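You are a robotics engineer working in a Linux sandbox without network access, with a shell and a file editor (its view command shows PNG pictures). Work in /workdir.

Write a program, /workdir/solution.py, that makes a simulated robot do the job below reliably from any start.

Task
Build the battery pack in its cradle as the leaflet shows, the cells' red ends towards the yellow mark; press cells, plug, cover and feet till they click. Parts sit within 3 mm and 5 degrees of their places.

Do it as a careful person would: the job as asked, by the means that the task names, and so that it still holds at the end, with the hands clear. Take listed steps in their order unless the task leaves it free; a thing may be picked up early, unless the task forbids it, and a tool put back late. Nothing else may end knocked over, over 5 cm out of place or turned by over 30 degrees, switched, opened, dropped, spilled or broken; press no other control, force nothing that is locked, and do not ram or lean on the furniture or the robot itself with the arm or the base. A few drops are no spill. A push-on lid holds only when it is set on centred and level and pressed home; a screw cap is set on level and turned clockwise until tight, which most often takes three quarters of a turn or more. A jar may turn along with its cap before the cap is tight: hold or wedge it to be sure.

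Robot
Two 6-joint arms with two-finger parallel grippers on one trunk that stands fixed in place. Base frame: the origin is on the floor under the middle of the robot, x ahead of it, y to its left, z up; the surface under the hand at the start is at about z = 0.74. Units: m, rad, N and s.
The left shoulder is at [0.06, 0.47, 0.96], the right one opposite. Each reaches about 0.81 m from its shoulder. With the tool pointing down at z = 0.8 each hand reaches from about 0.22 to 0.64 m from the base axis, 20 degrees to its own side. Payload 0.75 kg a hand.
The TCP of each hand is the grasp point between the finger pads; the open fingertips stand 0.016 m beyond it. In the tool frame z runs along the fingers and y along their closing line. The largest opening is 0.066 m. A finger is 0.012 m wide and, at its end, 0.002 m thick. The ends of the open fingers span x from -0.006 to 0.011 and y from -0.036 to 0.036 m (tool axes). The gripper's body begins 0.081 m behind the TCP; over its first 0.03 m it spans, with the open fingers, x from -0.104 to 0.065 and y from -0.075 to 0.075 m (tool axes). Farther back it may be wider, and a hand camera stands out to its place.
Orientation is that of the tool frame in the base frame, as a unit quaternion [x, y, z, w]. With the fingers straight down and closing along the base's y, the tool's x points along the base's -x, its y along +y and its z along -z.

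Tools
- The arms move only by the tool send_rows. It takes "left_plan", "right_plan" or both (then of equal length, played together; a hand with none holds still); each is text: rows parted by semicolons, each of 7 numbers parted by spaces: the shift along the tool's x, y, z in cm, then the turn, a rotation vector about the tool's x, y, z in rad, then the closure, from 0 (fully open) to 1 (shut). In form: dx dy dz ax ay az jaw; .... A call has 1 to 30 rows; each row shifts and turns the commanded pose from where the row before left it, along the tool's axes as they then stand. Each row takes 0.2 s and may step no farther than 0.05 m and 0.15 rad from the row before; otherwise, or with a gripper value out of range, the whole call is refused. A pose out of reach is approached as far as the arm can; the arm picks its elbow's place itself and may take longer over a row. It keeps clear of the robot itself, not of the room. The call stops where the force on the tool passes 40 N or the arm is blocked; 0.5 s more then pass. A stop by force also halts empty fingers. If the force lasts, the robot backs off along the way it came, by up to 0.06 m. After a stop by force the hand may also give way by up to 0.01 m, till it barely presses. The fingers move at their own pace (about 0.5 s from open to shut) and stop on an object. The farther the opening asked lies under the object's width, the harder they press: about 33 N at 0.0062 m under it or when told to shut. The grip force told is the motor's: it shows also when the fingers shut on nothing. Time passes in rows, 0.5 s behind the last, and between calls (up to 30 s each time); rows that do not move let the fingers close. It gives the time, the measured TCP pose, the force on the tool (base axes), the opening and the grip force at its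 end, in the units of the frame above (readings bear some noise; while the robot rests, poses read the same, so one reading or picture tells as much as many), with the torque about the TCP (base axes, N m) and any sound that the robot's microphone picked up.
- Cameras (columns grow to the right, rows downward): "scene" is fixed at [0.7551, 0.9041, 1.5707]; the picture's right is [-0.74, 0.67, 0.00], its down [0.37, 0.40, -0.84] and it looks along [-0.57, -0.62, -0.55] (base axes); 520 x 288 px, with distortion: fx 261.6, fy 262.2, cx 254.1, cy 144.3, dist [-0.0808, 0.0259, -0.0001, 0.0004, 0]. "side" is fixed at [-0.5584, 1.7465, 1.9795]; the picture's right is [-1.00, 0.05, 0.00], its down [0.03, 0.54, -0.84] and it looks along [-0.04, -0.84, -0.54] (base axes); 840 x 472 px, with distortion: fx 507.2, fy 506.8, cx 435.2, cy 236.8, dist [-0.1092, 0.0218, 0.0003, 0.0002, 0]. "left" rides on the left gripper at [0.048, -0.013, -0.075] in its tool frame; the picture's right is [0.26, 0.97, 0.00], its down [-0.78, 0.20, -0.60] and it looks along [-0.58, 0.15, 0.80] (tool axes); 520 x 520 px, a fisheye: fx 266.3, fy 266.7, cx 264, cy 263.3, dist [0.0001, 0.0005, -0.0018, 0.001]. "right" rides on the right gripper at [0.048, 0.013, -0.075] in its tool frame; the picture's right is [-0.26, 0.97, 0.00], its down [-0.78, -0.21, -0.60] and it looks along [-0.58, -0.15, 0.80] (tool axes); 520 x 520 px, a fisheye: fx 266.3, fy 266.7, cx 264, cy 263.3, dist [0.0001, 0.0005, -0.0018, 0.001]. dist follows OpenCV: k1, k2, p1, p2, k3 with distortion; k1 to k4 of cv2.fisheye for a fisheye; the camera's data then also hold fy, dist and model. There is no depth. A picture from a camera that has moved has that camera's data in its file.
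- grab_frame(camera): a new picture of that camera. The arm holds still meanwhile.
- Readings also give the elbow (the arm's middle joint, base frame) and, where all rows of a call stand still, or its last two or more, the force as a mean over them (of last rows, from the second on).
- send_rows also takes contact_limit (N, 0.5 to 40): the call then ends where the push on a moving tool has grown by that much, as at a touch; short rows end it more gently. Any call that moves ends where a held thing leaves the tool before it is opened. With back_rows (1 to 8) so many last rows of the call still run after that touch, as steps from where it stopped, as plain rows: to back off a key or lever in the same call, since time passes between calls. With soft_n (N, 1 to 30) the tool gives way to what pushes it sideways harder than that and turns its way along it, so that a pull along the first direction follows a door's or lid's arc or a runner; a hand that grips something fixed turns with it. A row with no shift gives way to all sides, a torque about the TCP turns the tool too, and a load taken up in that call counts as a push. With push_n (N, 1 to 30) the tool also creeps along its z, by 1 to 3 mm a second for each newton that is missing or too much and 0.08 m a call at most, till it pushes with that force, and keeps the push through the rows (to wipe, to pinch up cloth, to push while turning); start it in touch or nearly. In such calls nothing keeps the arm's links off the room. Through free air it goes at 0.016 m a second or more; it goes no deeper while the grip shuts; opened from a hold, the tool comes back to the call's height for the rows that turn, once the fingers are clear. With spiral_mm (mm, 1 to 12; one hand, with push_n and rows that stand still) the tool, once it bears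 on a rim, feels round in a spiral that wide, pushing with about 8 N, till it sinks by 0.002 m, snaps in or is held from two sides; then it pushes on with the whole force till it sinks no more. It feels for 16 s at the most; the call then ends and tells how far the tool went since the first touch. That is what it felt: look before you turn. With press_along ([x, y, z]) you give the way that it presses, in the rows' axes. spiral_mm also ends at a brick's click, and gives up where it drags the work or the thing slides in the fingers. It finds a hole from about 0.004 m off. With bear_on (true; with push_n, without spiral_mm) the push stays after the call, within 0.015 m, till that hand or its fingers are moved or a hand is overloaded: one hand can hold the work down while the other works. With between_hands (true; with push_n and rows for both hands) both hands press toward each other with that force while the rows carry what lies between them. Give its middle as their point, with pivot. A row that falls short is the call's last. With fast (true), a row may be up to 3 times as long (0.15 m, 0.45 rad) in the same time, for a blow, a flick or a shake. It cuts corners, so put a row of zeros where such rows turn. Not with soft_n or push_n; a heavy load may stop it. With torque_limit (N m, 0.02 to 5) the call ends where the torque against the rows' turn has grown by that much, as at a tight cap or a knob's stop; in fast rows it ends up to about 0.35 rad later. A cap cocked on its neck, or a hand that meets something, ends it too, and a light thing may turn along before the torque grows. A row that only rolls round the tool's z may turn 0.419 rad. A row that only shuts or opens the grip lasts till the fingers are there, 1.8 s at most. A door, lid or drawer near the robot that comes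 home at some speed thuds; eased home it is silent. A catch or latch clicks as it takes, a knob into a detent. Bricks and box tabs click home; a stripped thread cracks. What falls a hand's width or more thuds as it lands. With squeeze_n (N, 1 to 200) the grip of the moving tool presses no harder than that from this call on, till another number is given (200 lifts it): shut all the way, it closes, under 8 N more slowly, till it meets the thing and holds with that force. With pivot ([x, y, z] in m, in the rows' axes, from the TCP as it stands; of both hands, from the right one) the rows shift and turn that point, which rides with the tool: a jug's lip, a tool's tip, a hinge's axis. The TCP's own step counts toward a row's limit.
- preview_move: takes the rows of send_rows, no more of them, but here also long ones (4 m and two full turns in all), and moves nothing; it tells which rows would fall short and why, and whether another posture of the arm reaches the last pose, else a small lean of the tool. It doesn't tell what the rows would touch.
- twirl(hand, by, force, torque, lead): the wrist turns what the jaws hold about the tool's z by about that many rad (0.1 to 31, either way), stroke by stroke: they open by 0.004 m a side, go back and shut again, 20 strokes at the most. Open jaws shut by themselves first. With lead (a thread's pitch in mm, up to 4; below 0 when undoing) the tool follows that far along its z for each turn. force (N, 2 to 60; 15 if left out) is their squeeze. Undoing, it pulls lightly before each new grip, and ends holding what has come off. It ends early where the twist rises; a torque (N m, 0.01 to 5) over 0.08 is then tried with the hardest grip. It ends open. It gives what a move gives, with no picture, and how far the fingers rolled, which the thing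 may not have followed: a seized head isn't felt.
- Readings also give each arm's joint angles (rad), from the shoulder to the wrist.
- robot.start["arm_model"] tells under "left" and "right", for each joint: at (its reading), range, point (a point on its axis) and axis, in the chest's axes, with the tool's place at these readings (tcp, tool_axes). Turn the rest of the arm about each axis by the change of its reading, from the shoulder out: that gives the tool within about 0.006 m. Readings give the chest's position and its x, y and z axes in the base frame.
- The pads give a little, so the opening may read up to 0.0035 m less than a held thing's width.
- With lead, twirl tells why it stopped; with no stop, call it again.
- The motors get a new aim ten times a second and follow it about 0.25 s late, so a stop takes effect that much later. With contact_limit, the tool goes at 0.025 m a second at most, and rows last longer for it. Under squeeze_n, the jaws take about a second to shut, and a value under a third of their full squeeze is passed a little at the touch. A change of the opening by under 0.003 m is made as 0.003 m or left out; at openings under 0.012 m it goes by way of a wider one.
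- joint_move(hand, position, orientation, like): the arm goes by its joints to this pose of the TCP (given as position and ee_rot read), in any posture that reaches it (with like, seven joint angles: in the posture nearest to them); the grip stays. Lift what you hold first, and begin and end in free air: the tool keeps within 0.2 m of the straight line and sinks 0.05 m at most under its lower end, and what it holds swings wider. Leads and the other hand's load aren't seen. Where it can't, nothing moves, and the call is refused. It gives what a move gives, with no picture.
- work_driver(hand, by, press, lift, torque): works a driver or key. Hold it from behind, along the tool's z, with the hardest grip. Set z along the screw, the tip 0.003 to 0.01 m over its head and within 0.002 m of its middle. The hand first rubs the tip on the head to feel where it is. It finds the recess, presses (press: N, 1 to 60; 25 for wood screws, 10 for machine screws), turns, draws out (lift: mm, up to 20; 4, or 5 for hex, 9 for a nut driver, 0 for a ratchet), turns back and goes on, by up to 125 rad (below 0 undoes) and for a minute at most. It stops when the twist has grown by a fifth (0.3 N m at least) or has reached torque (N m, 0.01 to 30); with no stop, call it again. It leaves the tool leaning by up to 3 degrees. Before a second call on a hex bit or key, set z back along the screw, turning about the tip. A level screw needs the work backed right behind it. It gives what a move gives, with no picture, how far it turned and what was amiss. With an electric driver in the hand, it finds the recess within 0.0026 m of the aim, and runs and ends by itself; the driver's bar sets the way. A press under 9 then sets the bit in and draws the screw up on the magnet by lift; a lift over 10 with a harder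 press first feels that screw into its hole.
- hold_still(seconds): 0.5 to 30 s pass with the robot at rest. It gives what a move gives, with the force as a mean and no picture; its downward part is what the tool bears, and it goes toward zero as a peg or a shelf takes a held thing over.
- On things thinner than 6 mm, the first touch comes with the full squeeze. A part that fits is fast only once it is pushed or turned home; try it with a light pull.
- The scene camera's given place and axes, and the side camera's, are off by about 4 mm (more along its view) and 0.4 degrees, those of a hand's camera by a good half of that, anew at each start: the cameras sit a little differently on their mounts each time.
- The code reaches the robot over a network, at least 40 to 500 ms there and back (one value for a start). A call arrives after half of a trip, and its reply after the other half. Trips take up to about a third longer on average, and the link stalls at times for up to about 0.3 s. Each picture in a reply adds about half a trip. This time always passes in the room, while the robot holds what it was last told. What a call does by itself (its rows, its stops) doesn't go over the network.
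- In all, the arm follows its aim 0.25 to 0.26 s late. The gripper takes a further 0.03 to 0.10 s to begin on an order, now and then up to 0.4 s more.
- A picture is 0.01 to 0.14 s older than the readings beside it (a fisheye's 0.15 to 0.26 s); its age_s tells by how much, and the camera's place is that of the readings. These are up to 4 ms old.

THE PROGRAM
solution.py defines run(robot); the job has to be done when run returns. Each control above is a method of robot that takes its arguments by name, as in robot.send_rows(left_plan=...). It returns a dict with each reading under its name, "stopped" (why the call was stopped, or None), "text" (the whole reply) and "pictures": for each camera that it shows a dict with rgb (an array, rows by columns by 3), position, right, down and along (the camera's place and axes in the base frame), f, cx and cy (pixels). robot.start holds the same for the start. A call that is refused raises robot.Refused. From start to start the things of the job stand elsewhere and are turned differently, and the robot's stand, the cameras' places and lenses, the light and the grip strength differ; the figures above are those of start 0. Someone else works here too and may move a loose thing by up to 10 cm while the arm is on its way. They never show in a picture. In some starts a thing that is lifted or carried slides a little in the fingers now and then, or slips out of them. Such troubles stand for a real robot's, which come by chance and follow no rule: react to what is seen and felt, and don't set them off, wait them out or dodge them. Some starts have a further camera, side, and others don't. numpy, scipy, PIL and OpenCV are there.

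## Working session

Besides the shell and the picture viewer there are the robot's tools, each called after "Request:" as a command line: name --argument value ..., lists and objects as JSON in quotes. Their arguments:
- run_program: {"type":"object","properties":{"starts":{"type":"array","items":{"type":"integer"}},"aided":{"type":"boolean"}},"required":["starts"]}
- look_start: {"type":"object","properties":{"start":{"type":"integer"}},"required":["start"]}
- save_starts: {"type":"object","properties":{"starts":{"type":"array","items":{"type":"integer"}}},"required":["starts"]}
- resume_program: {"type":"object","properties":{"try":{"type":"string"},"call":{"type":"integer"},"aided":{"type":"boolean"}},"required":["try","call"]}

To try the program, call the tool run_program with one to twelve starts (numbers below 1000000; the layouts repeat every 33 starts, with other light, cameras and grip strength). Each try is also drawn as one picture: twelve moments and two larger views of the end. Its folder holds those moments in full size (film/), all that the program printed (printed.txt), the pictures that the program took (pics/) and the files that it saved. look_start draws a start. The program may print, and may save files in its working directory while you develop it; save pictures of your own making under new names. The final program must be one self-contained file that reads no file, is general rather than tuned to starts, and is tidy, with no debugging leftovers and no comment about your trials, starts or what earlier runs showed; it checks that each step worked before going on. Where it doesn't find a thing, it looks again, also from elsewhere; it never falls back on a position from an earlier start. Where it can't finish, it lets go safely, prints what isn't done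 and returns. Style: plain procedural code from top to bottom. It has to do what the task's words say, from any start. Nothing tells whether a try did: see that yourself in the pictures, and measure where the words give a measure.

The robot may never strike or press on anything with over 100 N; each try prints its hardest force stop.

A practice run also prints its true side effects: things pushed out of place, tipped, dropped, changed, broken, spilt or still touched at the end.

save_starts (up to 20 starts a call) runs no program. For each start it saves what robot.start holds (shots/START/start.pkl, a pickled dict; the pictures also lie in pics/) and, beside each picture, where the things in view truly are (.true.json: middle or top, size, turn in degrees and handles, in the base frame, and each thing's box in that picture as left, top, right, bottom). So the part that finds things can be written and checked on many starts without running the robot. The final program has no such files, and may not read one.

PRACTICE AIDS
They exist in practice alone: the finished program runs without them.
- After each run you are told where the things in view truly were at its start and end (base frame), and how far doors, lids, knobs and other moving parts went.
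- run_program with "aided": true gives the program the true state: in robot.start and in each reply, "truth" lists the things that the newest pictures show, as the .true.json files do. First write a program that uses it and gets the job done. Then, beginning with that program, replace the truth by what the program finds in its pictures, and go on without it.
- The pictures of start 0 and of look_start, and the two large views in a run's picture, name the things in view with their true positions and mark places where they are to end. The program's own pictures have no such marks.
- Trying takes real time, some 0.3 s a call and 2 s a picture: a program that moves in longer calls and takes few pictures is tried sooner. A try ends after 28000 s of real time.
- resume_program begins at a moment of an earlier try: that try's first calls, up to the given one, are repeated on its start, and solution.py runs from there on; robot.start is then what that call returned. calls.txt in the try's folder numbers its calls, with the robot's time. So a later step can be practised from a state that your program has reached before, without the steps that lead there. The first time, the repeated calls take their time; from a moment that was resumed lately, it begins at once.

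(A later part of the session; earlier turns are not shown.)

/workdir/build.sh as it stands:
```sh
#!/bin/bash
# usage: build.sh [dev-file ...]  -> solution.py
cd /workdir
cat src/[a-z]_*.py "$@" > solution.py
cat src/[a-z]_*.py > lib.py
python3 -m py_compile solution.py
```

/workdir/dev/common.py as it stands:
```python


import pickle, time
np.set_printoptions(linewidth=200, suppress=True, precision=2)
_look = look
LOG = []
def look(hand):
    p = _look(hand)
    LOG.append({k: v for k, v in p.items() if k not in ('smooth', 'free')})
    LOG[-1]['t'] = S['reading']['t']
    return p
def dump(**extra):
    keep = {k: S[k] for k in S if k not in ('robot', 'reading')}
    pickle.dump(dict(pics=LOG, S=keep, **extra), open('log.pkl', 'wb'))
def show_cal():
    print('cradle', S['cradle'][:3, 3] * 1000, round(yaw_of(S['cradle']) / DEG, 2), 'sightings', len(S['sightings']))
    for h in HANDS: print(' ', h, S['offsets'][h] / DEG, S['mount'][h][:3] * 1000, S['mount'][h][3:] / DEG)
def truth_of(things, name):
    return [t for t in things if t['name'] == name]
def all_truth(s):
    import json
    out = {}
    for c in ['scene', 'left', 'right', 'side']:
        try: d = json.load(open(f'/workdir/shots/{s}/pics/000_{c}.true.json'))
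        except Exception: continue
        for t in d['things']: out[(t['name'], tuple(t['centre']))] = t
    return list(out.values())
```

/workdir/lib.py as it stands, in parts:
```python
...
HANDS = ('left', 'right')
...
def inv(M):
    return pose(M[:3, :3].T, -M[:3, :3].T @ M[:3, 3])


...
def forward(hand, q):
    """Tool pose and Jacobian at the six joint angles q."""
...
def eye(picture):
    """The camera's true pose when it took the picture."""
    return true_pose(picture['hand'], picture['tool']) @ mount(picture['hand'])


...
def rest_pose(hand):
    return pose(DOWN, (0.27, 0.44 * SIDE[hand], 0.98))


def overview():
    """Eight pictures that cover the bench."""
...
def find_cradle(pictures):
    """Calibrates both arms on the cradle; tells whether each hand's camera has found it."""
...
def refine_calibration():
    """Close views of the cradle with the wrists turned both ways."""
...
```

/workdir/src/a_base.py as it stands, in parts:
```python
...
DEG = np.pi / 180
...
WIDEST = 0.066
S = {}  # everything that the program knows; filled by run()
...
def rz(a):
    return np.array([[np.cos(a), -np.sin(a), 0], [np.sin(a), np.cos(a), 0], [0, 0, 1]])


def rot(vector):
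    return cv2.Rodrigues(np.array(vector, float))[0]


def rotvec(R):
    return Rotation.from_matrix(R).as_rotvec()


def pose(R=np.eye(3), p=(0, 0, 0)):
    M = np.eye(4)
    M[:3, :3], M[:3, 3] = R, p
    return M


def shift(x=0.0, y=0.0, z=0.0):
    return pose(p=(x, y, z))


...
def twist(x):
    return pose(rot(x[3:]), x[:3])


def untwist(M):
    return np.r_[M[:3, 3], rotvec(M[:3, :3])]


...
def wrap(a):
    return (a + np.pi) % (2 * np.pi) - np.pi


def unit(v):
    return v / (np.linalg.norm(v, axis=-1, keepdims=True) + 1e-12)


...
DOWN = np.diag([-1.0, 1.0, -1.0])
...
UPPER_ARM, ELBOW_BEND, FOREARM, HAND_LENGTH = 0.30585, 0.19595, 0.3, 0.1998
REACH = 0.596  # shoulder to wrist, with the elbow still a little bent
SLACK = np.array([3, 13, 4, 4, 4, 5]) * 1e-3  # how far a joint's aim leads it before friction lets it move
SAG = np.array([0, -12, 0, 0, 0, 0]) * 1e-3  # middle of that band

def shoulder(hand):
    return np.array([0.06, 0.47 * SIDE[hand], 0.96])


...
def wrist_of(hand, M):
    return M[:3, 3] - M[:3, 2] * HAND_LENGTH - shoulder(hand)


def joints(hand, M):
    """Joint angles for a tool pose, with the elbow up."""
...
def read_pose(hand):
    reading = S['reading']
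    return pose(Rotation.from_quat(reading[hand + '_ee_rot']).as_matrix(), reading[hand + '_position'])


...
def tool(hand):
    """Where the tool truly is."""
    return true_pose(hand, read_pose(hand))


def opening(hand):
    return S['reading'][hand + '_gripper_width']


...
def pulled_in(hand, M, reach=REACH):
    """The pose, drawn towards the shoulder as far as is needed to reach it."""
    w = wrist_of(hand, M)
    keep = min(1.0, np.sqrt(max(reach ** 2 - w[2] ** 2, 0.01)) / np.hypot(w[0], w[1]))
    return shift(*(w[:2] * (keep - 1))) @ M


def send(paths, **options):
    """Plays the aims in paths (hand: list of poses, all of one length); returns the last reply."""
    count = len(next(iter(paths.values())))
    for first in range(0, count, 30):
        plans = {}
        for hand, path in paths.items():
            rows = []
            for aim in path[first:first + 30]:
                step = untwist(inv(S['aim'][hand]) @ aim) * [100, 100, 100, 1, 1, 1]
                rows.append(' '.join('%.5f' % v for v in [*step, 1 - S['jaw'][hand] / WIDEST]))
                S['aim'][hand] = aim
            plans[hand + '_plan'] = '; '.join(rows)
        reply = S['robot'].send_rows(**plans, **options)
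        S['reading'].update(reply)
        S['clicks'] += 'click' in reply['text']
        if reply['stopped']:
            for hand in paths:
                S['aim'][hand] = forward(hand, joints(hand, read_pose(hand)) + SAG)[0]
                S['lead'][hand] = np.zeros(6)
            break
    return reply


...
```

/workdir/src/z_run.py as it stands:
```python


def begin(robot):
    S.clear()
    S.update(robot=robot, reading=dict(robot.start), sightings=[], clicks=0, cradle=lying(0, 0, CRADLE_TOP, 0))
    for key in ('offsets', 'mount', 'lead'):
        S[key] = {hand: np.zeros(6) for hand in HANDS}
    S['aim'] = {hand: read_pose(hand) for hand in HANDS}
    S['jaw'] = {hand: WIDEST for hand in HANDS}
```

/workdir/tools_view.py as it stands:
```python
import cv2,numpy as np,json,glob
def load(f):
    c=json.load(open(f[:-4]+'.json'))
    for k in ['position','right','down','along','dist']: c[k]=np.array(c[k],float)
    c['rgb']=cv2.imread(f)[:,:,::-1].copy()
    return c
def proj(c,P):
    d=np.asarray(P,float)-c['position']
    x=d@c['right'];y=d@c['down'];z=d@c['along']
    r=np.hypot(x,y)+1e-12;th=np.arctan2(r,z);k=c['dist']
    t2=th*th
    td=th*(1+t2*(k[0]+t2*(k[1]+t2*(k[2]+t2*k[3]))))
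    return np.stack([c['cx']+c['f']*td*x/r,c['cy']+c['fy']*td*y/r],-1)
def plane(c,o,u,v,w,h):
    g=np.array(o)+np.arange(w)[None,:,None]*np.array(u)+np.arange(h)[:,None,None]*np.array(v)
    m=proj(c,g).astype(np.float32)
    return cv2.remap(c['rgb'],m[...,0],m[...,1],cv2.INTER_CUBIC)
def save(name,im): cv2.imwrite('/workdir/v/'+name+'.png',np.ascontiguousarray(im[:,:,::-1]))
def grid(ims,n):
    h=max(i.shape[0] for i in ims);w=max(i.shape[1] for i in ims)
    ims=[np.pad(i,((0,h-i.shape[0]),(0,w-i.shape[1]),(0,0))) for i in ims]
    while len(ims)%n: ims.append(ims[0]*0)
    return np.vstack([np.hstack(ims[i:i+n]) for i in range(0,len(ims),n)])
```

```bash
cd /workdir && cat >> off.py <<'E'
def plot(series, w=480, h=260, title='', dots=False, ylim=None):
    im = np.full((h, w, 3), 255, np.uint8)
    xs = np.concatenate([s[0] for s in series]); ys = np.concatenate([s[1] for s in series])
    x0, x1 = xs.min(), xs.max(); y0, y1 = ylim or (ys.min(), ys.max())
    f = lambda x, y: (int(30 + (x - x0) / (x1 - x0 + 1e-9) * (w - 40)), int(h - 15 - (y - y0) / (y1 - y0 + 1e-9) * (h - 35)))
    if y0 < 0 < y1: cv2.line(im, f(x0, 0), f(x1, 0), (200, 200, 200))
    if x0 < 0 < x1: cv2.line(im, f(0, y0), f(0, y1), (200, 200, 200))
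    for (x, y), c in zip(series, [(0, 0, 0), (220, 0, 0), (0, 0, 230), (0, 160, 0), (200, 0, 200), (0, 170, 170)] * 3):
        pts = [f(a, b) for a, b in zip(x, y)]
        if dots:
            for p in pts: cv2.circle(im, p, 2, c, -1)
        else: cv2.polylines(im, [np.int32(pts)], False, c, 1, cv2.LINE_AA)
    cv2.putText(im, f'{title} y {y0:.1f}..{y1:.1f} x {x0:.1f}..{x1:.1f}', (30, 12), 0, 0.42, (0, 0, 0))
    return im
E
cat > /tmp/a.py <<'E'
from off import *
ims=[]
D=[pickle.load(open(f'runs/012_start{s}/log.pkl','rb'))['data'] for s in (0,1)]
for j in range(6):
    se=[]
    for d in D:
        for h in HANDS:
            c=np.array([x[h][0][j] for x in d if x['phase']<2])*1000; q=np.array([x[h][1][j] for x in d if x['phase']<2])*1000
            if not se: se.append((np.arange(len(c)),c-c[0]))
            se.append((np.arange(len(c)),q-c[0]))
    ims.append(plot(se,520,300,f'j{j}'))
for j in range(6):
    se=[]
    for d in D:
        for h in HANDS:
            c=np.array([x[h][0][j] for x in d if x['phase']==2])*1000; q=np.array([x[h][1][j] for x in d if x['phase']==2])*1000
            se.append((c[1:]-q[:-1],q[1:]-q[:-1]))
    ims.append(plot(se,520,300,f'j{j} moved vs (cmd-q_before)',True))
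save('a',grid(ims,3))
E
./py /tmp/a.py
```

```text
(no output)
```

View /workdir/v/a.png

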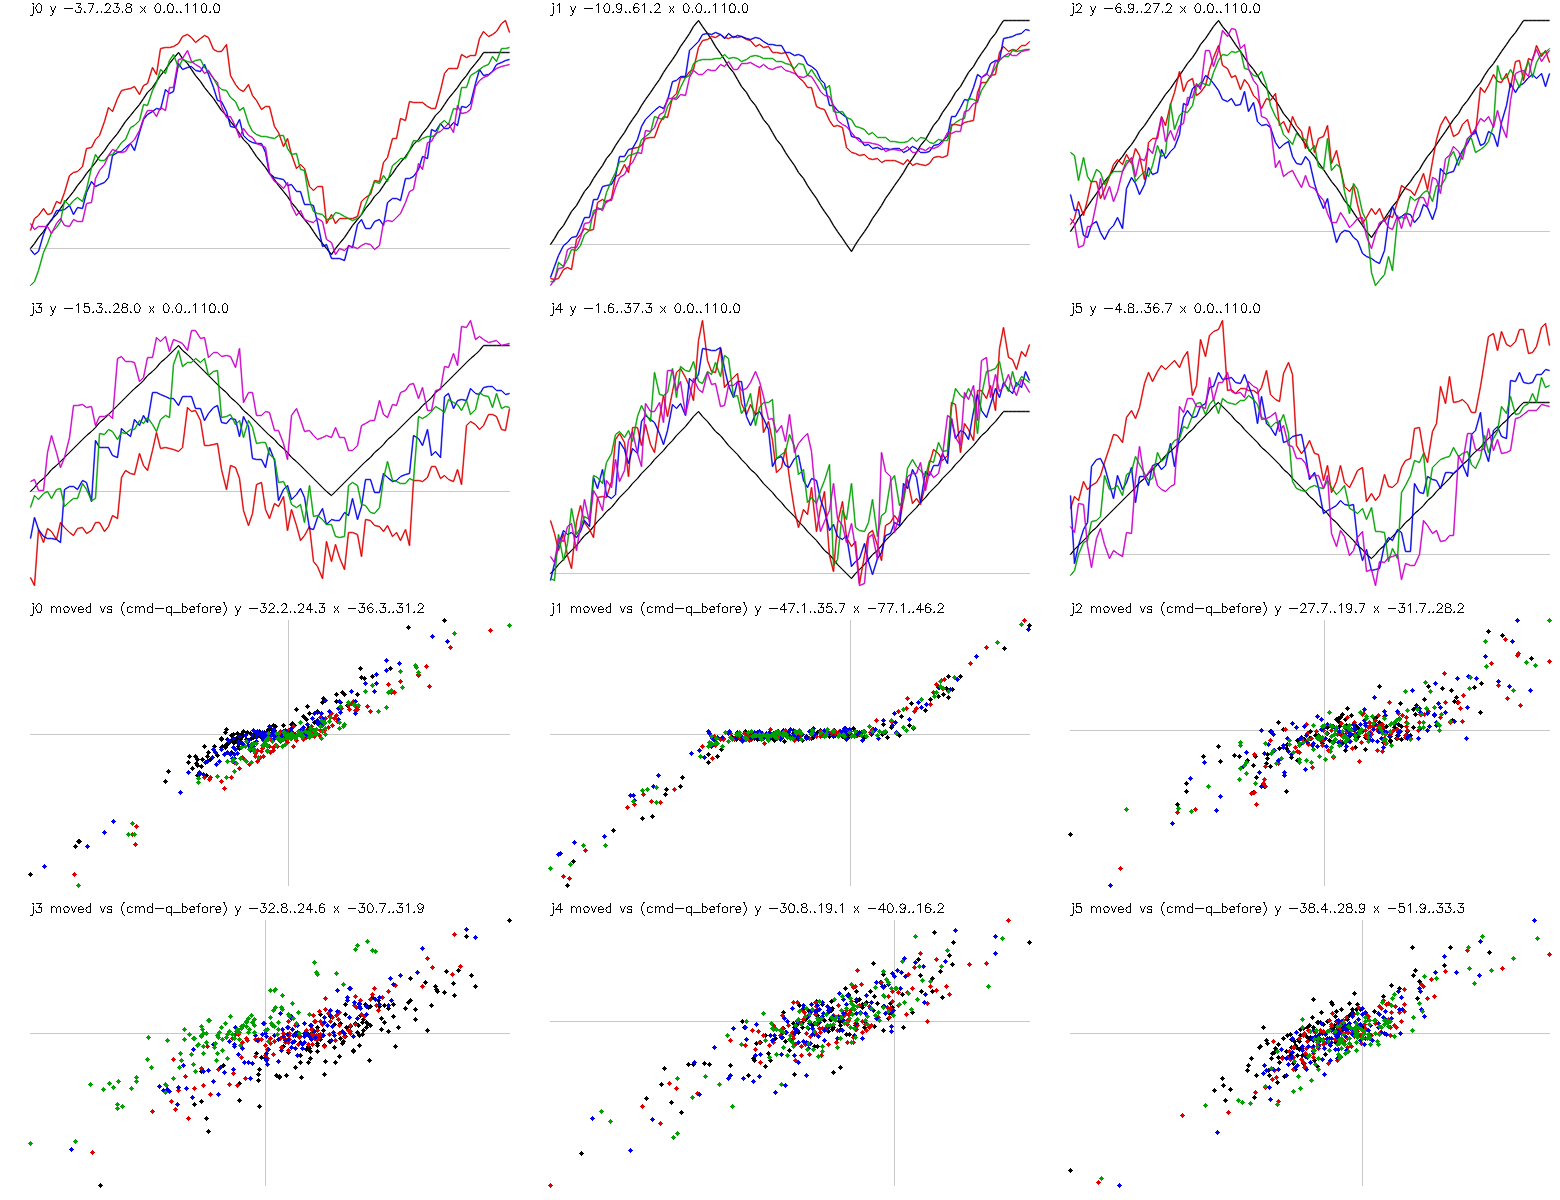

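```bash
cd /workdir && cat > /tmp/a.py <<'E'
from off import *
ims=[]
D=[pickle.load(open(f'runs/012_start{s}/log.pkl','rb'))['data'] for s in (0,1)]
for h in HANDS:
    a=np.array([x[h][1] for x in D[0]]); b=np.array([x[h][2] for x in D[0]])[:,[0,1,3,4,5,6]]
    sg=np.sign([np.corrcoef(a[:,j],b[:,j])[0,1] for j in range(6)]); print(h,sg,(a-b*sg).mean(0)*1000,(a-b*sg).std(0)*1000)
    SG={**globals().get('SG',{}),h:sg}
    ps=np.array([forward(h,x)[0][:3,3]-forward(h,y*sg)[0][:3,3] for x,y in zip(a,b)]); print(ps.mean(0)*1000,ps.std(0)*1000)
Q=lambda x,h:x[h][2][[0,1,3,4,5,6]]*SG[h]
for j in range(6):
    se=[]
    for d in D:
        for h in HANDS:
            c=np.array([x[h][0][j] for x in d if x['phase']<2])*1000; q=np.array([Q(x,h)[j] for x in d if x['phase']<2])*1000
            if not se: se.append((np.arange(len(c)),c-c[0]))
            se.append((np.arange(len(c)),q-c[0]))
    ims.append(plot(se,520,300,f'j{j}'))
for j in range(6):
    se=[]
    for d in D:
        for h in HANDS:
            c=np.array([x[h][0][j] for x in d if x['phase']==2])*1000; q=np.array([Q(x,h)[j] for x in d if x['phase']==2])*1000
            se.append((c[1:]-q[:-1],q[1:]-q[:-1]))
    ims.append(plot(se,520,300,f'j{j} moved vs (cmd-q_before)',True))
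save('a',grid(ims,3))
E
./py /tmp/a.py
```

```text
left [-1.  1.  1. -1.  1. -1.] [ 0.15 -0.16  0.26 -0.9  -0.29 -0.28] [0.68 0.81 1.3  1.19 1.5  1.37]
[-0.03 -0.05  0.04] [0.27 0.3  0.39]
right [1. 1. 1. 1. 1. 1.] [-0.26 -0.22  0.26  0.97 -0.45  0.15] [0.68 0.75 1.18 1.25 1.36 1.44]
[0.03 0.03 0.08] [0.27 0.3  0.35]
```

View /workdir/v/a.png

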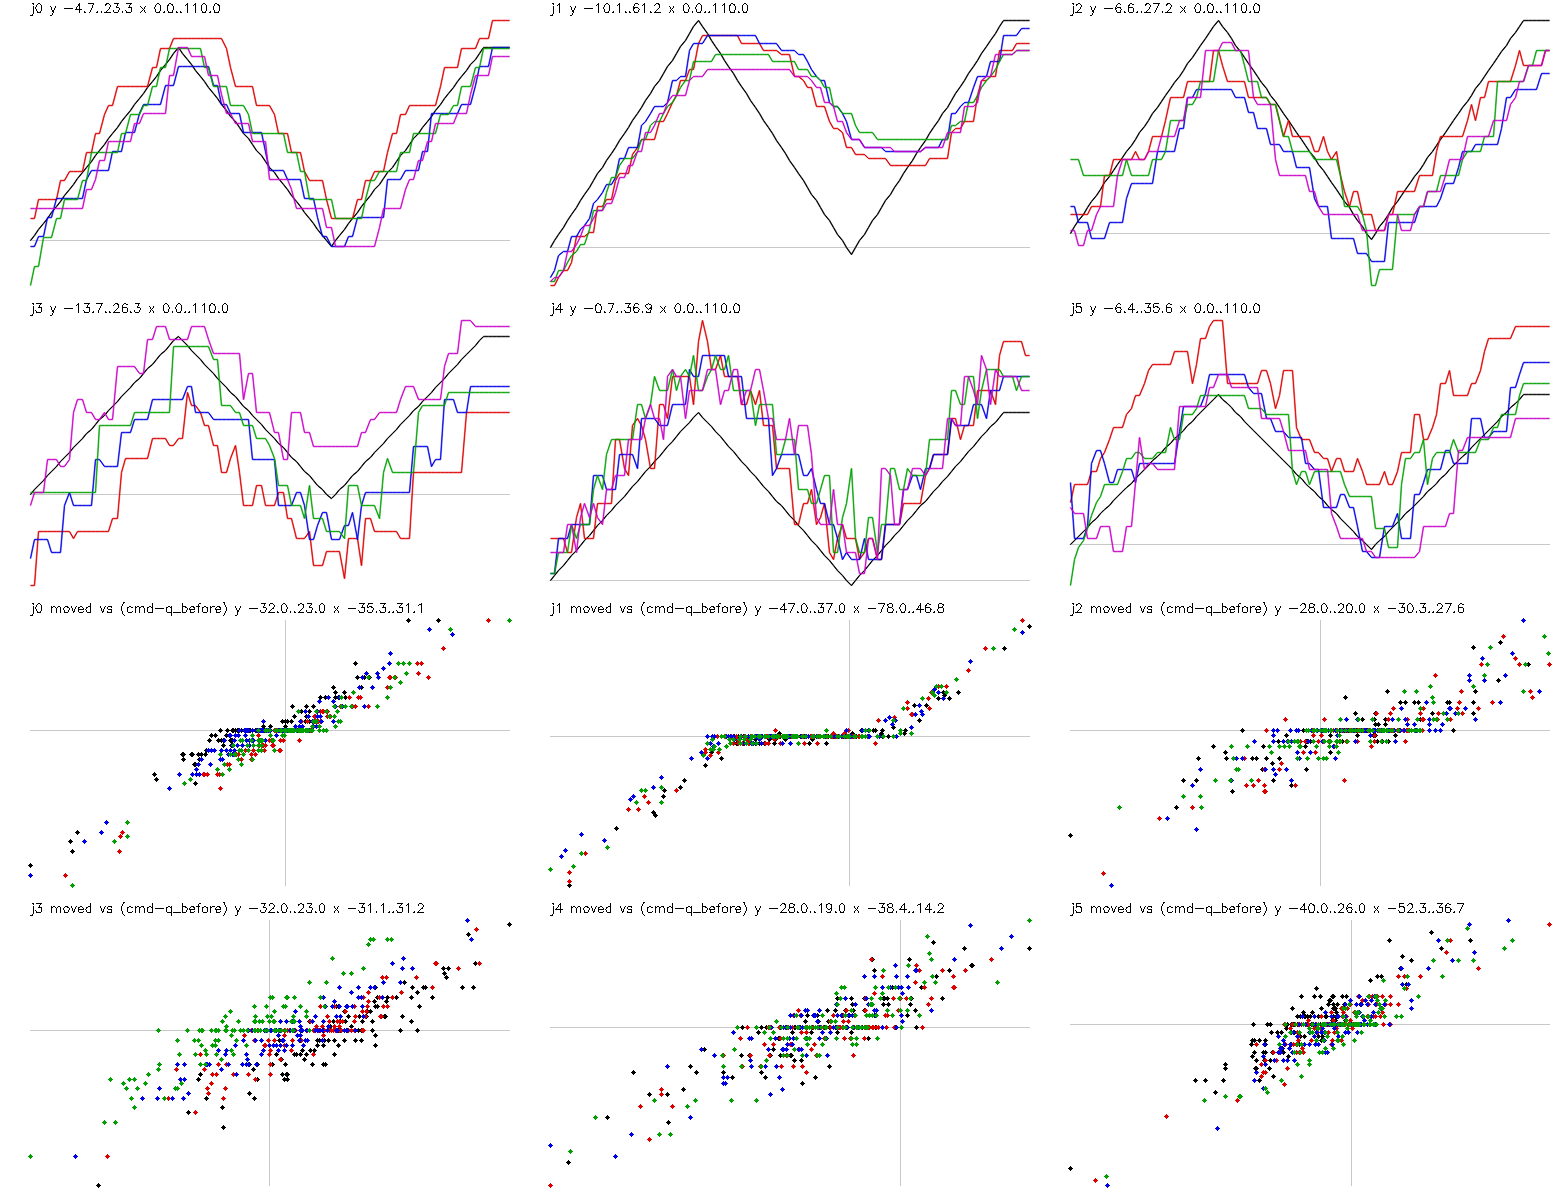

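```bash
cd /workdir && cat > /tmp/a.py <<'E'
from off import *
from scipy.optimize import least_squares
D=[pickle.load(open(f'runs/012_start{s}/log.pkl','rb'))['data'] for s in (0,1)]
def dz(x,b,s): # smooth dead zone
    sp=lambda u: s*np.logaddexp(0,u/s)
    return sp(x-b)-sp(-x-b)
for d in D:
  for h in HANDS:
    for ph in ((0,),(2,)):
        dd=[x for x in d if x['phase'] in ph]
        c=np.array([x[h][0] for x in dd])*1000; q=np.array([x[h][1] for x in dd])*1000
        x=c[1:]-q[:-1]; m=q[1:]-q[:-1]; out=[]; R=[]
        for j in range(6):
            r=least_squares(lambda p: dz(x[:,j]-p[0],p[1],abs(p[2])+.3)-m[:,j],[np.median(x[:,j]),20 if j==1 else 4,1.5]); out.append(r.x); R.append(r.fun)
        R=np.array(R).T; J=forward(h,q.mean(0)/1000)[1]
        out=np.array(out)
        print(h,ph,'bias',out[:,0].round(1),'b',out[:,1].round(1),'s',(abs(out[:,2])+.3).round(1),'res',R.std(0).round(1),'tcp',(R@J.T)[:,:3].std(0))
    dd=[x for x in d if x['phase']==1]; print('  rest',(np.array([forward(h,x[h][1])[0][:3,3] for x in dd])*1000).std(0))
print(np.corrcoef(R.T))
E
./py /tmp/a.py
```

```text
left (0,) bias [ -3.5  -8.    0.7  13.   -5.6 -10.1] b [ 2.2 19.3  3.8  2.9  3.6  2.9] s [0.7 0.9 0.9 1.4 2.  1.1] res [0.8 1.5 1.6 2.4 3.1 2.5] tcp [0.52 0.43 0.8 ]
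left (2,) bias [-4.  -8.8  3.1 10.4 -8.2 -8.3] b [  3.   19.7  11.4   2.6   6.2 959.9] s [   1.2    2.3    6.9    3.4    5.8 2277.2] res [1.3 1.3 2.6 3.3 3.3 3.3] tcp [0.56 0.53 0.78]
  rest [0.1  0.23 0.49]
right (0,) bias [  0.7 -13.2   5.2   6.   -5.3  -2.9] b [   2.2   20.3  444.6    2.1 3054.4    3.5] s [   0.6    0.8  257.8    1.7 1963.1    1.5] res [0.7 1.1 1.4 2.1 2.1 2.5] tcp [0.44 0.35 0.58]
right (2,) bias [  1.9 -11.7   6.1   4.7  -7.4  -3. ] b [ 2.9 19.7  6.8  3.2  5.4 10.9] s [ 2.6  2.9  2.7  2.   3.4 15.9] res [1.3 1.4 2.3 2.7 2.9 3.1] tcp [0.57 0.58 0.72]
  rest [0.32 0.07 0.41]
left (0,) bias [ -1.4 -11.7   2.4   4.2  -6.8  -2.8] b [ 9.5 22.4 38.9  3.8  2.4  3. ] s [ 4.3  1.3 19.1  0.8  0.8  0.7] res [0.7 1.2 1.8 2.1 2.7 1.9] tcp [0.43 0.41 0.55]
left (2,) bias [ -1.7 -12.7   4.4   3.8  -8.1  -2.4] b [ 2.9 23.   7.6  3.2  4.6  3.5] s [0.8 3.3 2.9 2.7 6.  2.5] res [1.2 1.4 2.7 2.8 3.4 3. ] tcp [0.58 0.5  0.71]
  rest [0.19 0.41 0.52]
right (0,) bias [  1.2 -10.4   3.4  -4.5  -7.6   0.1] b [ 3.8 22.1  8.   2.9  3.6  6.2] s [1.5 1.7 4.4 0.7 0.4 1.9] res [0.8 1.3 1.7 2.1 3.  2.8] tcp [0.61 0.36 0.71]
right (2,) bias [  1.4 -11.6   4.2  -4.7  -7.7  -1.1] b [ 3.  21.3  9.3  1.9  4.3  4.4] s [1.6 2.1 5.4 1.3 3.9 4.1] res [1.4 1.4 2.3 3.  3.3 3.3] tcp [0.64 0.54 0.72]
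  rest [0.3  0.   0.49]
[[ 1.   -0.27  0.21 -0.5  -0.04  0.52]
 [-0.27  1.   -0.51  0.11  0.44 -0.1 ]
 [ 0.21 -0.51  1.   -0.06 -0.68  0.05]
 [-0.5   0.11 -0.06  1.   -0.01 -0.59]
 [-0.04  0.44 -0.68 -0.01  1.    0.06]
 [ 0.52 -0.1   0.05 -0.59  0.06  1.  ]]
```

```bash
cd /workdir && cat > /tmp/a.py <<'E'
from off import *
D=[pickle.load(open(f'runs/012_start{s}/log.pkl','rb'))['data'] for s in (0,1)]
ims=[]
for d in D:
  for h in HANDS:
    dd=d
    e=np.array([x[h][0]-x[h][1] for x in dd]); F=np.array([x[h][3] for x in dd])
    J=np.array([forward(h,x[h][1])[1] for x in dd])
    # F = -J^-T K e + const
    A=np.array([np.linalg.inv(j).T[:3]*ee for j,ee in zip(J,e)])  # n,3,6
    A=np.concatenate([A,np.tile(np.eye(3),(len(A),1,1))],2).reshape(-1,9)
    k=np.linalg.lstsq(A,F.ravel(),rcond=None)[0]
    print(h,k,'res',(A@k-F.ravel()).reshape(-1,3).std(0),F.std(0))
    tau=np.einsum('nij,ni->nj',J[:,:3],F)
    if len(ims)<3: ims=[plot([(e[:,j]*1000,tau[:,j])],dots=True,title=f'j{j}') for j in range(3)]
save('a',grid(ims,3))
E
./py /tmp/a.py
```

```text
left [ -86.3   -92.74 -121.15  105.51  187.46    8.54    0.4     0.67    2.52] res [3.34 2.41 1.92] [5.43 3.77 2.59]
right [ -83.6   -88.29 -121.93   40.3   161.85   35.05   -3.33   -2.18    2.34] res [3.67 2.66 1.74] [5.34 3.91 2.69]
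left [ -70.54  -82.66 -137.63  178.91  190.87  -27.56   -1.05    1.52    3.12] res [3.39 2.47 1.8 ] [5.88 4.12 2.94]
right [ -81.44  -88.44 -151.72   92.13  210.75   22.96   -1.28   -1.69    3.09] res [3.34 2.48 1.91] [5.74 4.09 2.87]
```

View /workdir/v/a.png

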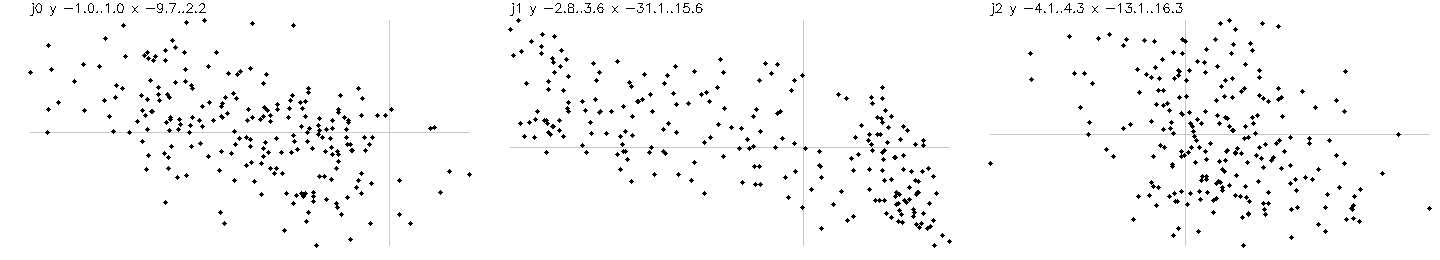

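```bash
cd /workdir && python3 - <<'E'
s=open('src/a_base.py').read()
a=s.index('SLACK = np.array'); b=s.index('def shoulder')
s=s[:a]+'''# Friction holds a joint while its aim leads it by something between these two angles.
BAND = np.array([[-2.6, -31, -1.5, -2.5, -7.5, -3], [2.6, 8, 7.5, 2.5, -2.5, 3]]) * 1e-3
STIFFNESS = np.array([80.0, 150.0, 150.0, 60.0, 60.0, 30.0])  # N m per rad


'''+s[b:]
a=s.index('def send(paths')
s=s[:a]+'''def read_joints(hand):
    return joints(hand, read_pose(hand))


def send(paths, **options):
    """Plays the aims in paths (hand: list of poses); returns the last reply."""
    steps = {}
    for hand, path in paths.items():
        steps[hand] = []
        for aim in path:
            step = untwist(inv(S['aim'][hand]) @ aim)
            count = int(max(np.linalg.norm(step[:3]) / 0.049, np.linalg.norm(step[3:]) / 0.147)) + 1
            parts = [twist(step * i / count) for i in range(count + 1)]
            steps[hand] += [untwist(inv(a) @ b) for a, b in zip(parts, parts[1:])]
            S['aim'][hand] = aim
    count = max(len(rows) for rows in steps.values())
    heard = ''
    for first in range(0, count, 30):
        plans = {}
        for hand, rows in steps.items():
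            rows = (rows + [np.zeros(6)] * (count - len(rows)))[first:first + 30]
            plans[hand + '_plan'] = '; '.join(
                ' '.join('%.5f' % v for v in [*row[:3] * 100, *row[3:], 1 - S['jaw'][hand] / WIDEST]) for row in rows)
        reply = S['robot'].send_rows(**plans, **options)
        S['reading'].update(reply)
        S['clicks'] += 'click' in reply['text']
        if reply['stopped']:
            S['aim'].update({hand: read_pose(hand) for hand in paths})
            break
    return reply


def route(hand, start, end, pace):
    """Poses from start to end along a line, turning the way that the wrist's roll allows."""
    turn = joints(hand, end) - joints(hand, start)
    spin = Rotation.from_matrix(end[:3, :3] @ start[:3, :3].T).as_quat()
    spin = turn[0] - turn[5] + wrap(2 * np.arctan2(spin[2], spin[3]) - turn[0] + turn[5])
    tilt = rotvec(start[:3, :3].T @ rz(-spin) @ end[:3, :3])
    line = end[:3, 3] - start[:3, 3]
    count = int(max(np.linalg.norm(line) / pace, (abs(spin) + np.linalg.norm(tilt)) / 0.13)) + 1
    reach = np.clip(max(np.linalg.norm(wrist_of(hand, M)) + 1e-6 for M in (start, end)), REACH, 0.603)
    return [pulled_in(hand, pose(rz(spin * t) @ start[:3, :3] @ rot(tilt * t), start[:3, 3] + line * t), reach)
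            for t in np.arange(1, count + 1) / count]


def aim_for(hand, q, lead):
    """The aim under which the joints come to rest at q; lead is 1 for a rising joint, -1 for a falling one."""
    low, high = S['band'][hand]
    q = q + (low + high) / 2 + lead * (high - low) / 2
    q[2] = max(q[2], ELBOW_BEND + 0.1)
    return forward(hand, q)[0]


def aims(hand, targets, pace):
    """The aims that bring the tool through the true poses in targets, with friction allowed for."""
    now, here = read_joints(hand), tool(hand)
    low, high = S['band'][hand]
    lead = np.clip((2 * (joints(hand, S['aim'][hand]) - now) - low - high) / (high - low), -1, 1)
    path = []
    for target in targets:
        for M in route(hand, here, target, pace):
            goal = joints(hand, M) - S['offsets'][hand]
            before, lead = lead, np.clip(lead + (goal - now) / 0.0015, -1, 1)
            if abs(lead[1] - before[1]) > 0.7:
                path.append(aim_for(hand, now, lead))
            path.append(aim_for(hand, goal, lead))
            now, here = goal, M
    S['goal'][hand] = now, lead
    return path + path[-1:]


def learn_friction(hand):
    """Shifts the friction band by part of what the last move in free air has missed."""
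    goal, lead = S['goal'][hand]
    miss = np.clip(goal - read_joints(hand), -0.015, 0.015)
    band = S['band'][hand] + 0.45 * miss
    band[:, 1] += 0.35 * miss[1] * lead[1] * np.array([-1, 1])
    S['band'][hand] = np.clip(band, BAND - 0.03, BAND + 0.03)
    S['band'][hand][0, 1] = min(S['band'][hand][0, 1], S['band'][hand][1, 1] - 0.01)


def move(hand, *targets, pace=0.035, free=True):
    reply = send({hand: aims(hand, targets, pace)})
    if free and not reply['stopped']:
        learn_friction(hand)
    return reply


def move_both(targets):
    return send({hand: aims(hand, targets[hand], 0.035) for hand in HANDS})


def push(hand, force, rows=4, sink=0.0):
    """Bears on what lies under the tool with a force (base axes), rising over some rows."""
    q = read_joints(hand)
    J = forward(hand, q + S['offsets'][hand])[1]
    way = np.linalg.solve(J, np.r_[unit(np.array(force, float)), 0, 0, 0])
    load = J[:3].T @ force / STIFFNESS + way * sink
    path = [aim_for(hand, q + load * i / rows, np.tanh(way * 2)) for i in range(1, rows + 1)]
    return send({hand: path + path[-1:]})


def relax(hand):
    """Takes the load off the joints without moving them."""
    return send({hand: [aim_for(hand, read_joints(hand), np.zeros(6))]})


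def set_jaw(hand, width, **options):
    S['jaw'][hand] = float(np.clip(width, 0, WIDEST))
    return send({hand: [S['aim'][hand]] * 2}, **options)
'''
open('src/a_base.py','w').write(s)
s=open('src/z_run.py').read()
s=s.replace("('offsets', 'mount', 'lead')","('offsets', 'mount')").replace("clicks=0,","clicks=0, goal={},")
s=s.replace("    S['jaw']","    S['band'] = {hand: BAND.copy() for hand in HANDS}\n    S['jaw']")
open('src/z_run.py','w').write(s)
E
cat >> dev/common.py <<'E'
MOVES = []
_learn = learn_friction
def learn_friction(hand):
    goal, lead = S['goal'][hand]
    MOVES.append((hand, goal.copy(), lead.copy(), read_joints(hand), joints(hand, S['aim'][hand]), opening(hand)))
    _learn(hand)
E
sed -i 's/dict(pics=LOG, S=keep/dict(pics=LOG, moves=MOVES, S=keep/' dev/common.py
cat > dev/press.py <<'E'
def run(robot):
    begin(robot)
    ok = find_cradle(overview())
    refine_calibration()
    move('right', rest_pose('right'))
    h = 'left'
    set_jaw(h, 0)
    data = []; errs = []
    rng = np.random.default_rng(0)
    for k, (R, p) in enumerate(((rz(1.57) @ DOWN, (0.53, 0.16, 0.74)), (rot([-0.45, -0.1, 0]) @ rz(-1.57) @ DOWN, (0.57, 0.08, 0.74)), (rz(0) @ DOWN, (0.33, 0.22, 0.74)))):
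        M = pose(R, p) @ shift(-0.004, 0, -0.0165)
        move(h, shift(z=0.1) @ tool(h), shift(z=0.1) @ M, shift(z=0.03) @ M)
        for j, z in enumerate((0.015, 0.010, 0.005)):
            G = shift(*rng.uniform(-0.002, 0.002, 2), z) @ M
            for i in range(3):
                move(h, G)
                errs.append(np.r_[k, j, i, (tool(h)[:3, 3] - G[:3, 3]) * 1000, rotvec(tool(h)[:3, :3] @ G[:3, :3].T) / DEG])
        move(h, shift(z=-0.003) @ G, free=False); move(h, shift(z=-0.007) @ G, free=False)
        for f in (3, 8, 14, 20, 26):
            r = push(h, np.array([0, 0, -f]))
            r2 = robot.hold_still(seconds=0.5)
            print(k, f, (tool(h)[:3, 3] - M[:3, 3]) * 1000, r2[h + '_wrist_force'], r2[h + '_wrist_torque'], r['stopped'])
            data.append((read_joints(h), joints(h, S['aim'][h]), np.r_[r2[h + '_wrist_force'], r2[h + '_wrist_torque']]))
        relax(h)
        print('relaxed', (tool(h)[:3, 3] - M[:3, 3]) * 1000)
    move(h, shift(z=0.1) @ tool(h))
    dump(data=data, errs=errs)
E
./build.sh dev/common.py dev/press.py
```

```text
(no output)
```

Request:
run_program --starts '[0]'

```text
start 0: the program ran to its end; ended at 191 s after 100 calls; force stops 4, the hardest at 48 N; side effects: none; picture: runs/013_start0/film.png
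truly, at the start (base frame, m): battery shell middle [0.398, 0.11, 0.747], turned 3.0 degrees; protection board middle [0.388, -0.068, 0.753], turned -88.0 degrees; battery cell middle [0.566, -0.193, 0.749], turned 171.0 degrees; battery cell middle [0.542, -0.063, 0.754], turned -2.0 degrees; battery cell middle [0.565, -0.127, 0.749], turned -102.0 degrees; battery cell middle [0.43, -0.151, 0.752], turned -153.0 degrees; battery cell middle [0.303, -0.258, 0.749], turned -77.0 degrees; battery cell middle [0.411, -0.024, 0.749], turned -66.0 degrees; plug block middle [0.549, -0.521, 0.748], turned -95.0 degrees; battery cover middle [0.41, -0.347, 0.75], turned -86.0 degrees; rubber foot middle [0.436, -0.083, 0.746], turned -33.0 degrees; rubber foot middle [0.541, -0.271, 0.746], turned -122.0 degrees; cell holder middle [0.349, -0.07, 0.745], turned -88.0 degrees; leaflet middle [0.734, -0.189, 0.873], turned -87.0 degrees; dusty fan middle [0.447, -0.57, 0.746], turned -78.0 degrees; laptop drive middle [0.492, 0.275, 0.795], turned -125.0 degrees
truly, at the end (base frame, m): battery shell middle [0.398, 0.11, 0.747], turned 3.0 degrees; protection board middle [0.388, -0.068, 0.753], turned -88.0 degrees; battery cell middle [0.566, -0.193, 0.749], turned 171.0 degrees; battery cell middle [0.542, -0.063, 0.754], turned -2.0 degrees; battery cell middle [0.565, -0.127, 0.749], turned -102.0 degrees; battery cell middle [0.43, -0.151, 0.752], turned -153.0 degrees; battery cell middle [0.303, -0.258, 0.749], turned -77.0 degrees; battery cell middle [0.411, -0.024, 0.749], turned -66.0 degrees; plug block middle [0.549, -0.521, 0.748], turned -95.0 degrees; battery cover middle [0.41, -0.347, 0.75], turned -86.0 degrees; rubber foot middle [0.436, -0.083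, 0.746], turned -33.0 degrees; rubber foot middle [0.541, -0.271, 0.746], turned -122.0 degrees; laptop drive middle [0.492, 0.275, 0.795], turned -125.0 degrees; drive holder middle [0.492, 0.275, 0.753], turned -125.0 degrees; green network lead middle [0.466, 0.415, 0.743]; green plug middle [0.542, 0.369, 0.746], turned -90.0 degrees
0 3 [1.47 1.42 0.08] [7.8, -5.9, 12.3] [0.25, 0.32, -0.04] None
0 8 [ 1.47  1.42 -0.02] [1.2, -0.9, 15.3] [0.09, 0.0, 0.01] None
0 14 [ 1.75  1.51 -0.27] [7.8, -4.5, 25.3] [0.13, 0.19, -0.01] None
0 20 [1.24 1.19 1.28] [-9.5, 5.9, 1.3] [0.04, -0.09, 0.01] stopped in row 5 (left hand): the force on the tool passed its limit at 40 N (the readings are from after the stop); the commanded pose is now the measured one
0 26 [2.08 1.04 1.65] [0.0, 0.2, 0.5] [0.01, 0.12, 0.02] stopped in row 5 (left hand): the force on the tool passed its limit at 44 N (the readings are from after the stop); the commanded pose is now the measured one
relaxed [4.1  2.5  1.24]
1 3 [ 4.57 -2.34  2.58] [-15.9, 10.4, 9.9] [-0.02, -0.1, 0.07] None
1 8 [ 4.76 -2.33  2.2 ] [-7.2, 4.7, 17.9] [0.04, -0.05, 0.08] None
1 14 [ 4.86 -2.42  1.93] [8.9, -3.9, 26.8] [0.25, 0.27, -0.16] None
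1 20 [ 4.91 -2.2   1.75] [11.0, -5.8, 33.2] [0.18, 0.16, -0.18] None
1 26 [ 4.63 -1.93  3.17] [-3.4, 1.5, 1.7] [0.11, 0.21, -0.06] stopped in row 6 (left hand): the force on the tool passed its limit at 43 N (the readings are from after the stop); the commanded pose is now the measured one
relaxed [ 4.43 -2.02  3.96]
2 3 [ 2.43 -0.2  -0.34] [-5.0, 2.9, 11.1] [-0.05, -0.14, -0.03] None
2 8 [ 2.42 -0.32 -0.53] [-1.0, 0.4, 19.8] [0.17, 0.11, 0.0] None
2 14 [ 2.42 -0.32 -0.63] [-3.4, 2.6, 25.8] [-0.07, -0.15, -0.03] None
2 20 [ 2.42 -0.52 -1.03] [4.8, -5.5, 36.3] [0.3, 0.25, -0.06] None
2 26 [ 2.4  -0.44 -0.24] [-2.2, 1.8, 1.8] [-0.05, -0.13, -0.03] stopped in row 5 (left hand): the force on the tool passed its limit at 48 N (the readings are from after the stop); the commanded pose is now the measured one
relaxed [ 1.12 -0.62  0.06]
```

```bash
cd /workdir && cat > /tmp/a.py <<'E'
from off import *
d=pickle.load(open('runs/013_start0/log.pkl','rb'))
print(np.array(d['errs']))
for q,c,w in d['data']:
    if w[2]>5: print((c-q)*1000,-forward('left',q)[1].T@w)
print(d['S']['band']['left']*1000)
E
./py /tmp/a.py
```

```text
[[ 0.    0.    0.    1.1  -2.18  2.   -0.31 -0.36 -0.08]
 [ 0.    0.    1.   -0.31 -0.39 -0.49  0.17  0.13 -0.08]
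 [ 0.    0.    2.    0.19 -0.08 -0.29  0.25  0.05 -0.24]
 [ 0.    1.    0.   -0.7  -0.51 -1.43 -0.07  0.04  0.23]
 [ 0.    1.    1.   -0.81 -0.41 -1.33 -0.07  0.05 -0.1 ]
 [ 0.    1.    2.    0.08  0.5  -1.11  0.09  0.05 -0.09]
 [ 0.    2.    0.   -0.13  0.56  1.75 -0.17 -0.01 -0.18]
 [ 0.    2.    1.    0.13  0.51  0.34  0.41  0.05  0.4 ]
 [ 0.    2.    2.   -1.69 -0.65 -1.09 -0.09  0.39  0.06]
 [ 1.    0.    0.    1.11 -0.02  0.67  0.16 -0.32 -0.01]
 [ 1.    0.    1.    0.07  1.17 -1.47  0.31  0.   -0.08]
 [ 1.    0.    2.   -0.04  0.94 -1.27  0.14  0.   -0.09]
 [ 1.    1.    0.    0.5  -0.36  1.39 -0.07 -0.29  0.12]
 [ 1.    1.    1.    0.88  0.43  0.8  -0.06 -0.26  0.2 ]
 [ 1.    1.    2.    0.37  0.73 -0.19  0.04 -0.16  0.26]
 [ 1.    2.    0.   -1.8   1.24 -1.82  0.29  0.35  0.  ]
 [ 1.    2.    1.   -1.47  0.05 -1.74  0.22  0.27  0.02]
 [ 1.    2.    2.    0.25 -0.64  1.21 -0.02  0.   -0.02]
 [ 2.    0.    0.    0.4  -0.23  0.21  0.01 -0.29  0.25]
 [ 2.    0.    1.    0.8  -0.54 -0.22 -0.1  -0.4   0.25]
 [ 2.    0.    2.    0.78 -0.45 -0.31 -0.11 -0.28  0.25]
 [ 2.    1.    0.   -0.32  0.55  0.54  0.11 -0.16 -0.1 ]
 [ 2.    1.    1.   -1.16  1.03 -0.83 -0.16  0.45 -0.23]
 [ 2.    1.    2.   -0.12  0.15  0.08  0.22  0.07 -0.1 ]
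 [ 2.    2.    0.   -0.35 -1.13  0.92 -0.01 -0.39 -0.22]
 [ 2.    2.    1.   -1.2   1.46 -1.29  0.08  0.33  0.23]
 [ 2.    2.    2.   -0.18  0.46 -0.3   0.33 -0.03 -0.33]]
[ 0.04 12.66 13.47 11.82 -9.02 -5.09] [ 0.36  8.61  6.19  0.1   1.65 -0.04]
[ 0.23 32.28 21.19 11.81 -8.45 -4.9 ] [ 0.04  8.99  4.79 -0.02  0.39  0.01]
[-0.63 58.67 23.67 13.21  2.06 -6.42] [-0.33 16.06  9.86 -0.04  1.82 -0.01]
[-0.42 17.88 14.17 -0.36 -2.14  3.66] [ 0.91  2.73 -1.69  0.12 -2.8   0.02]
[-0.96 38.75 26.85  4.2  -3.23  6.08] [ 0.37  9.93  3.96  0.85 -0.53  0.04]
[-0.72 64.67 40.29 10.39  1.55  6.4 ] [-1.38 18.97 11.76  1.56  2.93 -0.05]
[-2.56 93.82 45.3  25.33 12.48  0.84] [-1.21 23.8  14.9   2.15  3.84 -0.1 ]
[  4.15  22.68   2.55 -16.04   4.05  19.61] [ 0.52  3.23 -0.26  0.09 -0.89 -0.03]
[  3.99  33.88  10.02 -13.59   2.32  17.51] [ 0.15  7.18  3.08  0.04 -0.22  0.  ]
[  4.53  49.77  15.64 -15.96   4.32  20.07] [ 0.19  9.16  3.13  0.02 -0.46 -0.03]
[  4.92  63.6   23.37 -15.9    4.83  20.47] [ 0.34 15.01  9.62  0.08  1.38 -0.06]
[[  0.74 -19.79 -11.16 -11.7    6.28  10.04]
 [  5.94  16.35  -2.16  -6.7   11.28  16.04]]
```

```bash
cd /workdir && sed -i 's/STIFFNESS = np.array(\[80.0, 150.0, 150.0, 60.0, 60.0, 30.0\])/STIFFNESS = np.array([80.0, 210.0, 260.0, 60.0, 80.0, 30.0])/' src/a_base.py
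cat > /tmp/a.py <<'E'
from tools_view import *
ims=[cv2.resize(cv2.imread(f'shots/{s}/pics/000_scene.png')[60:,:300,::-1],(260,198),interpolation=cv2.INTER_AREA) for s in range(0,35)][:35:2]
save('a',grid(ims,6))
E
./py /tmp/a.py
```

```text
(no output)
```

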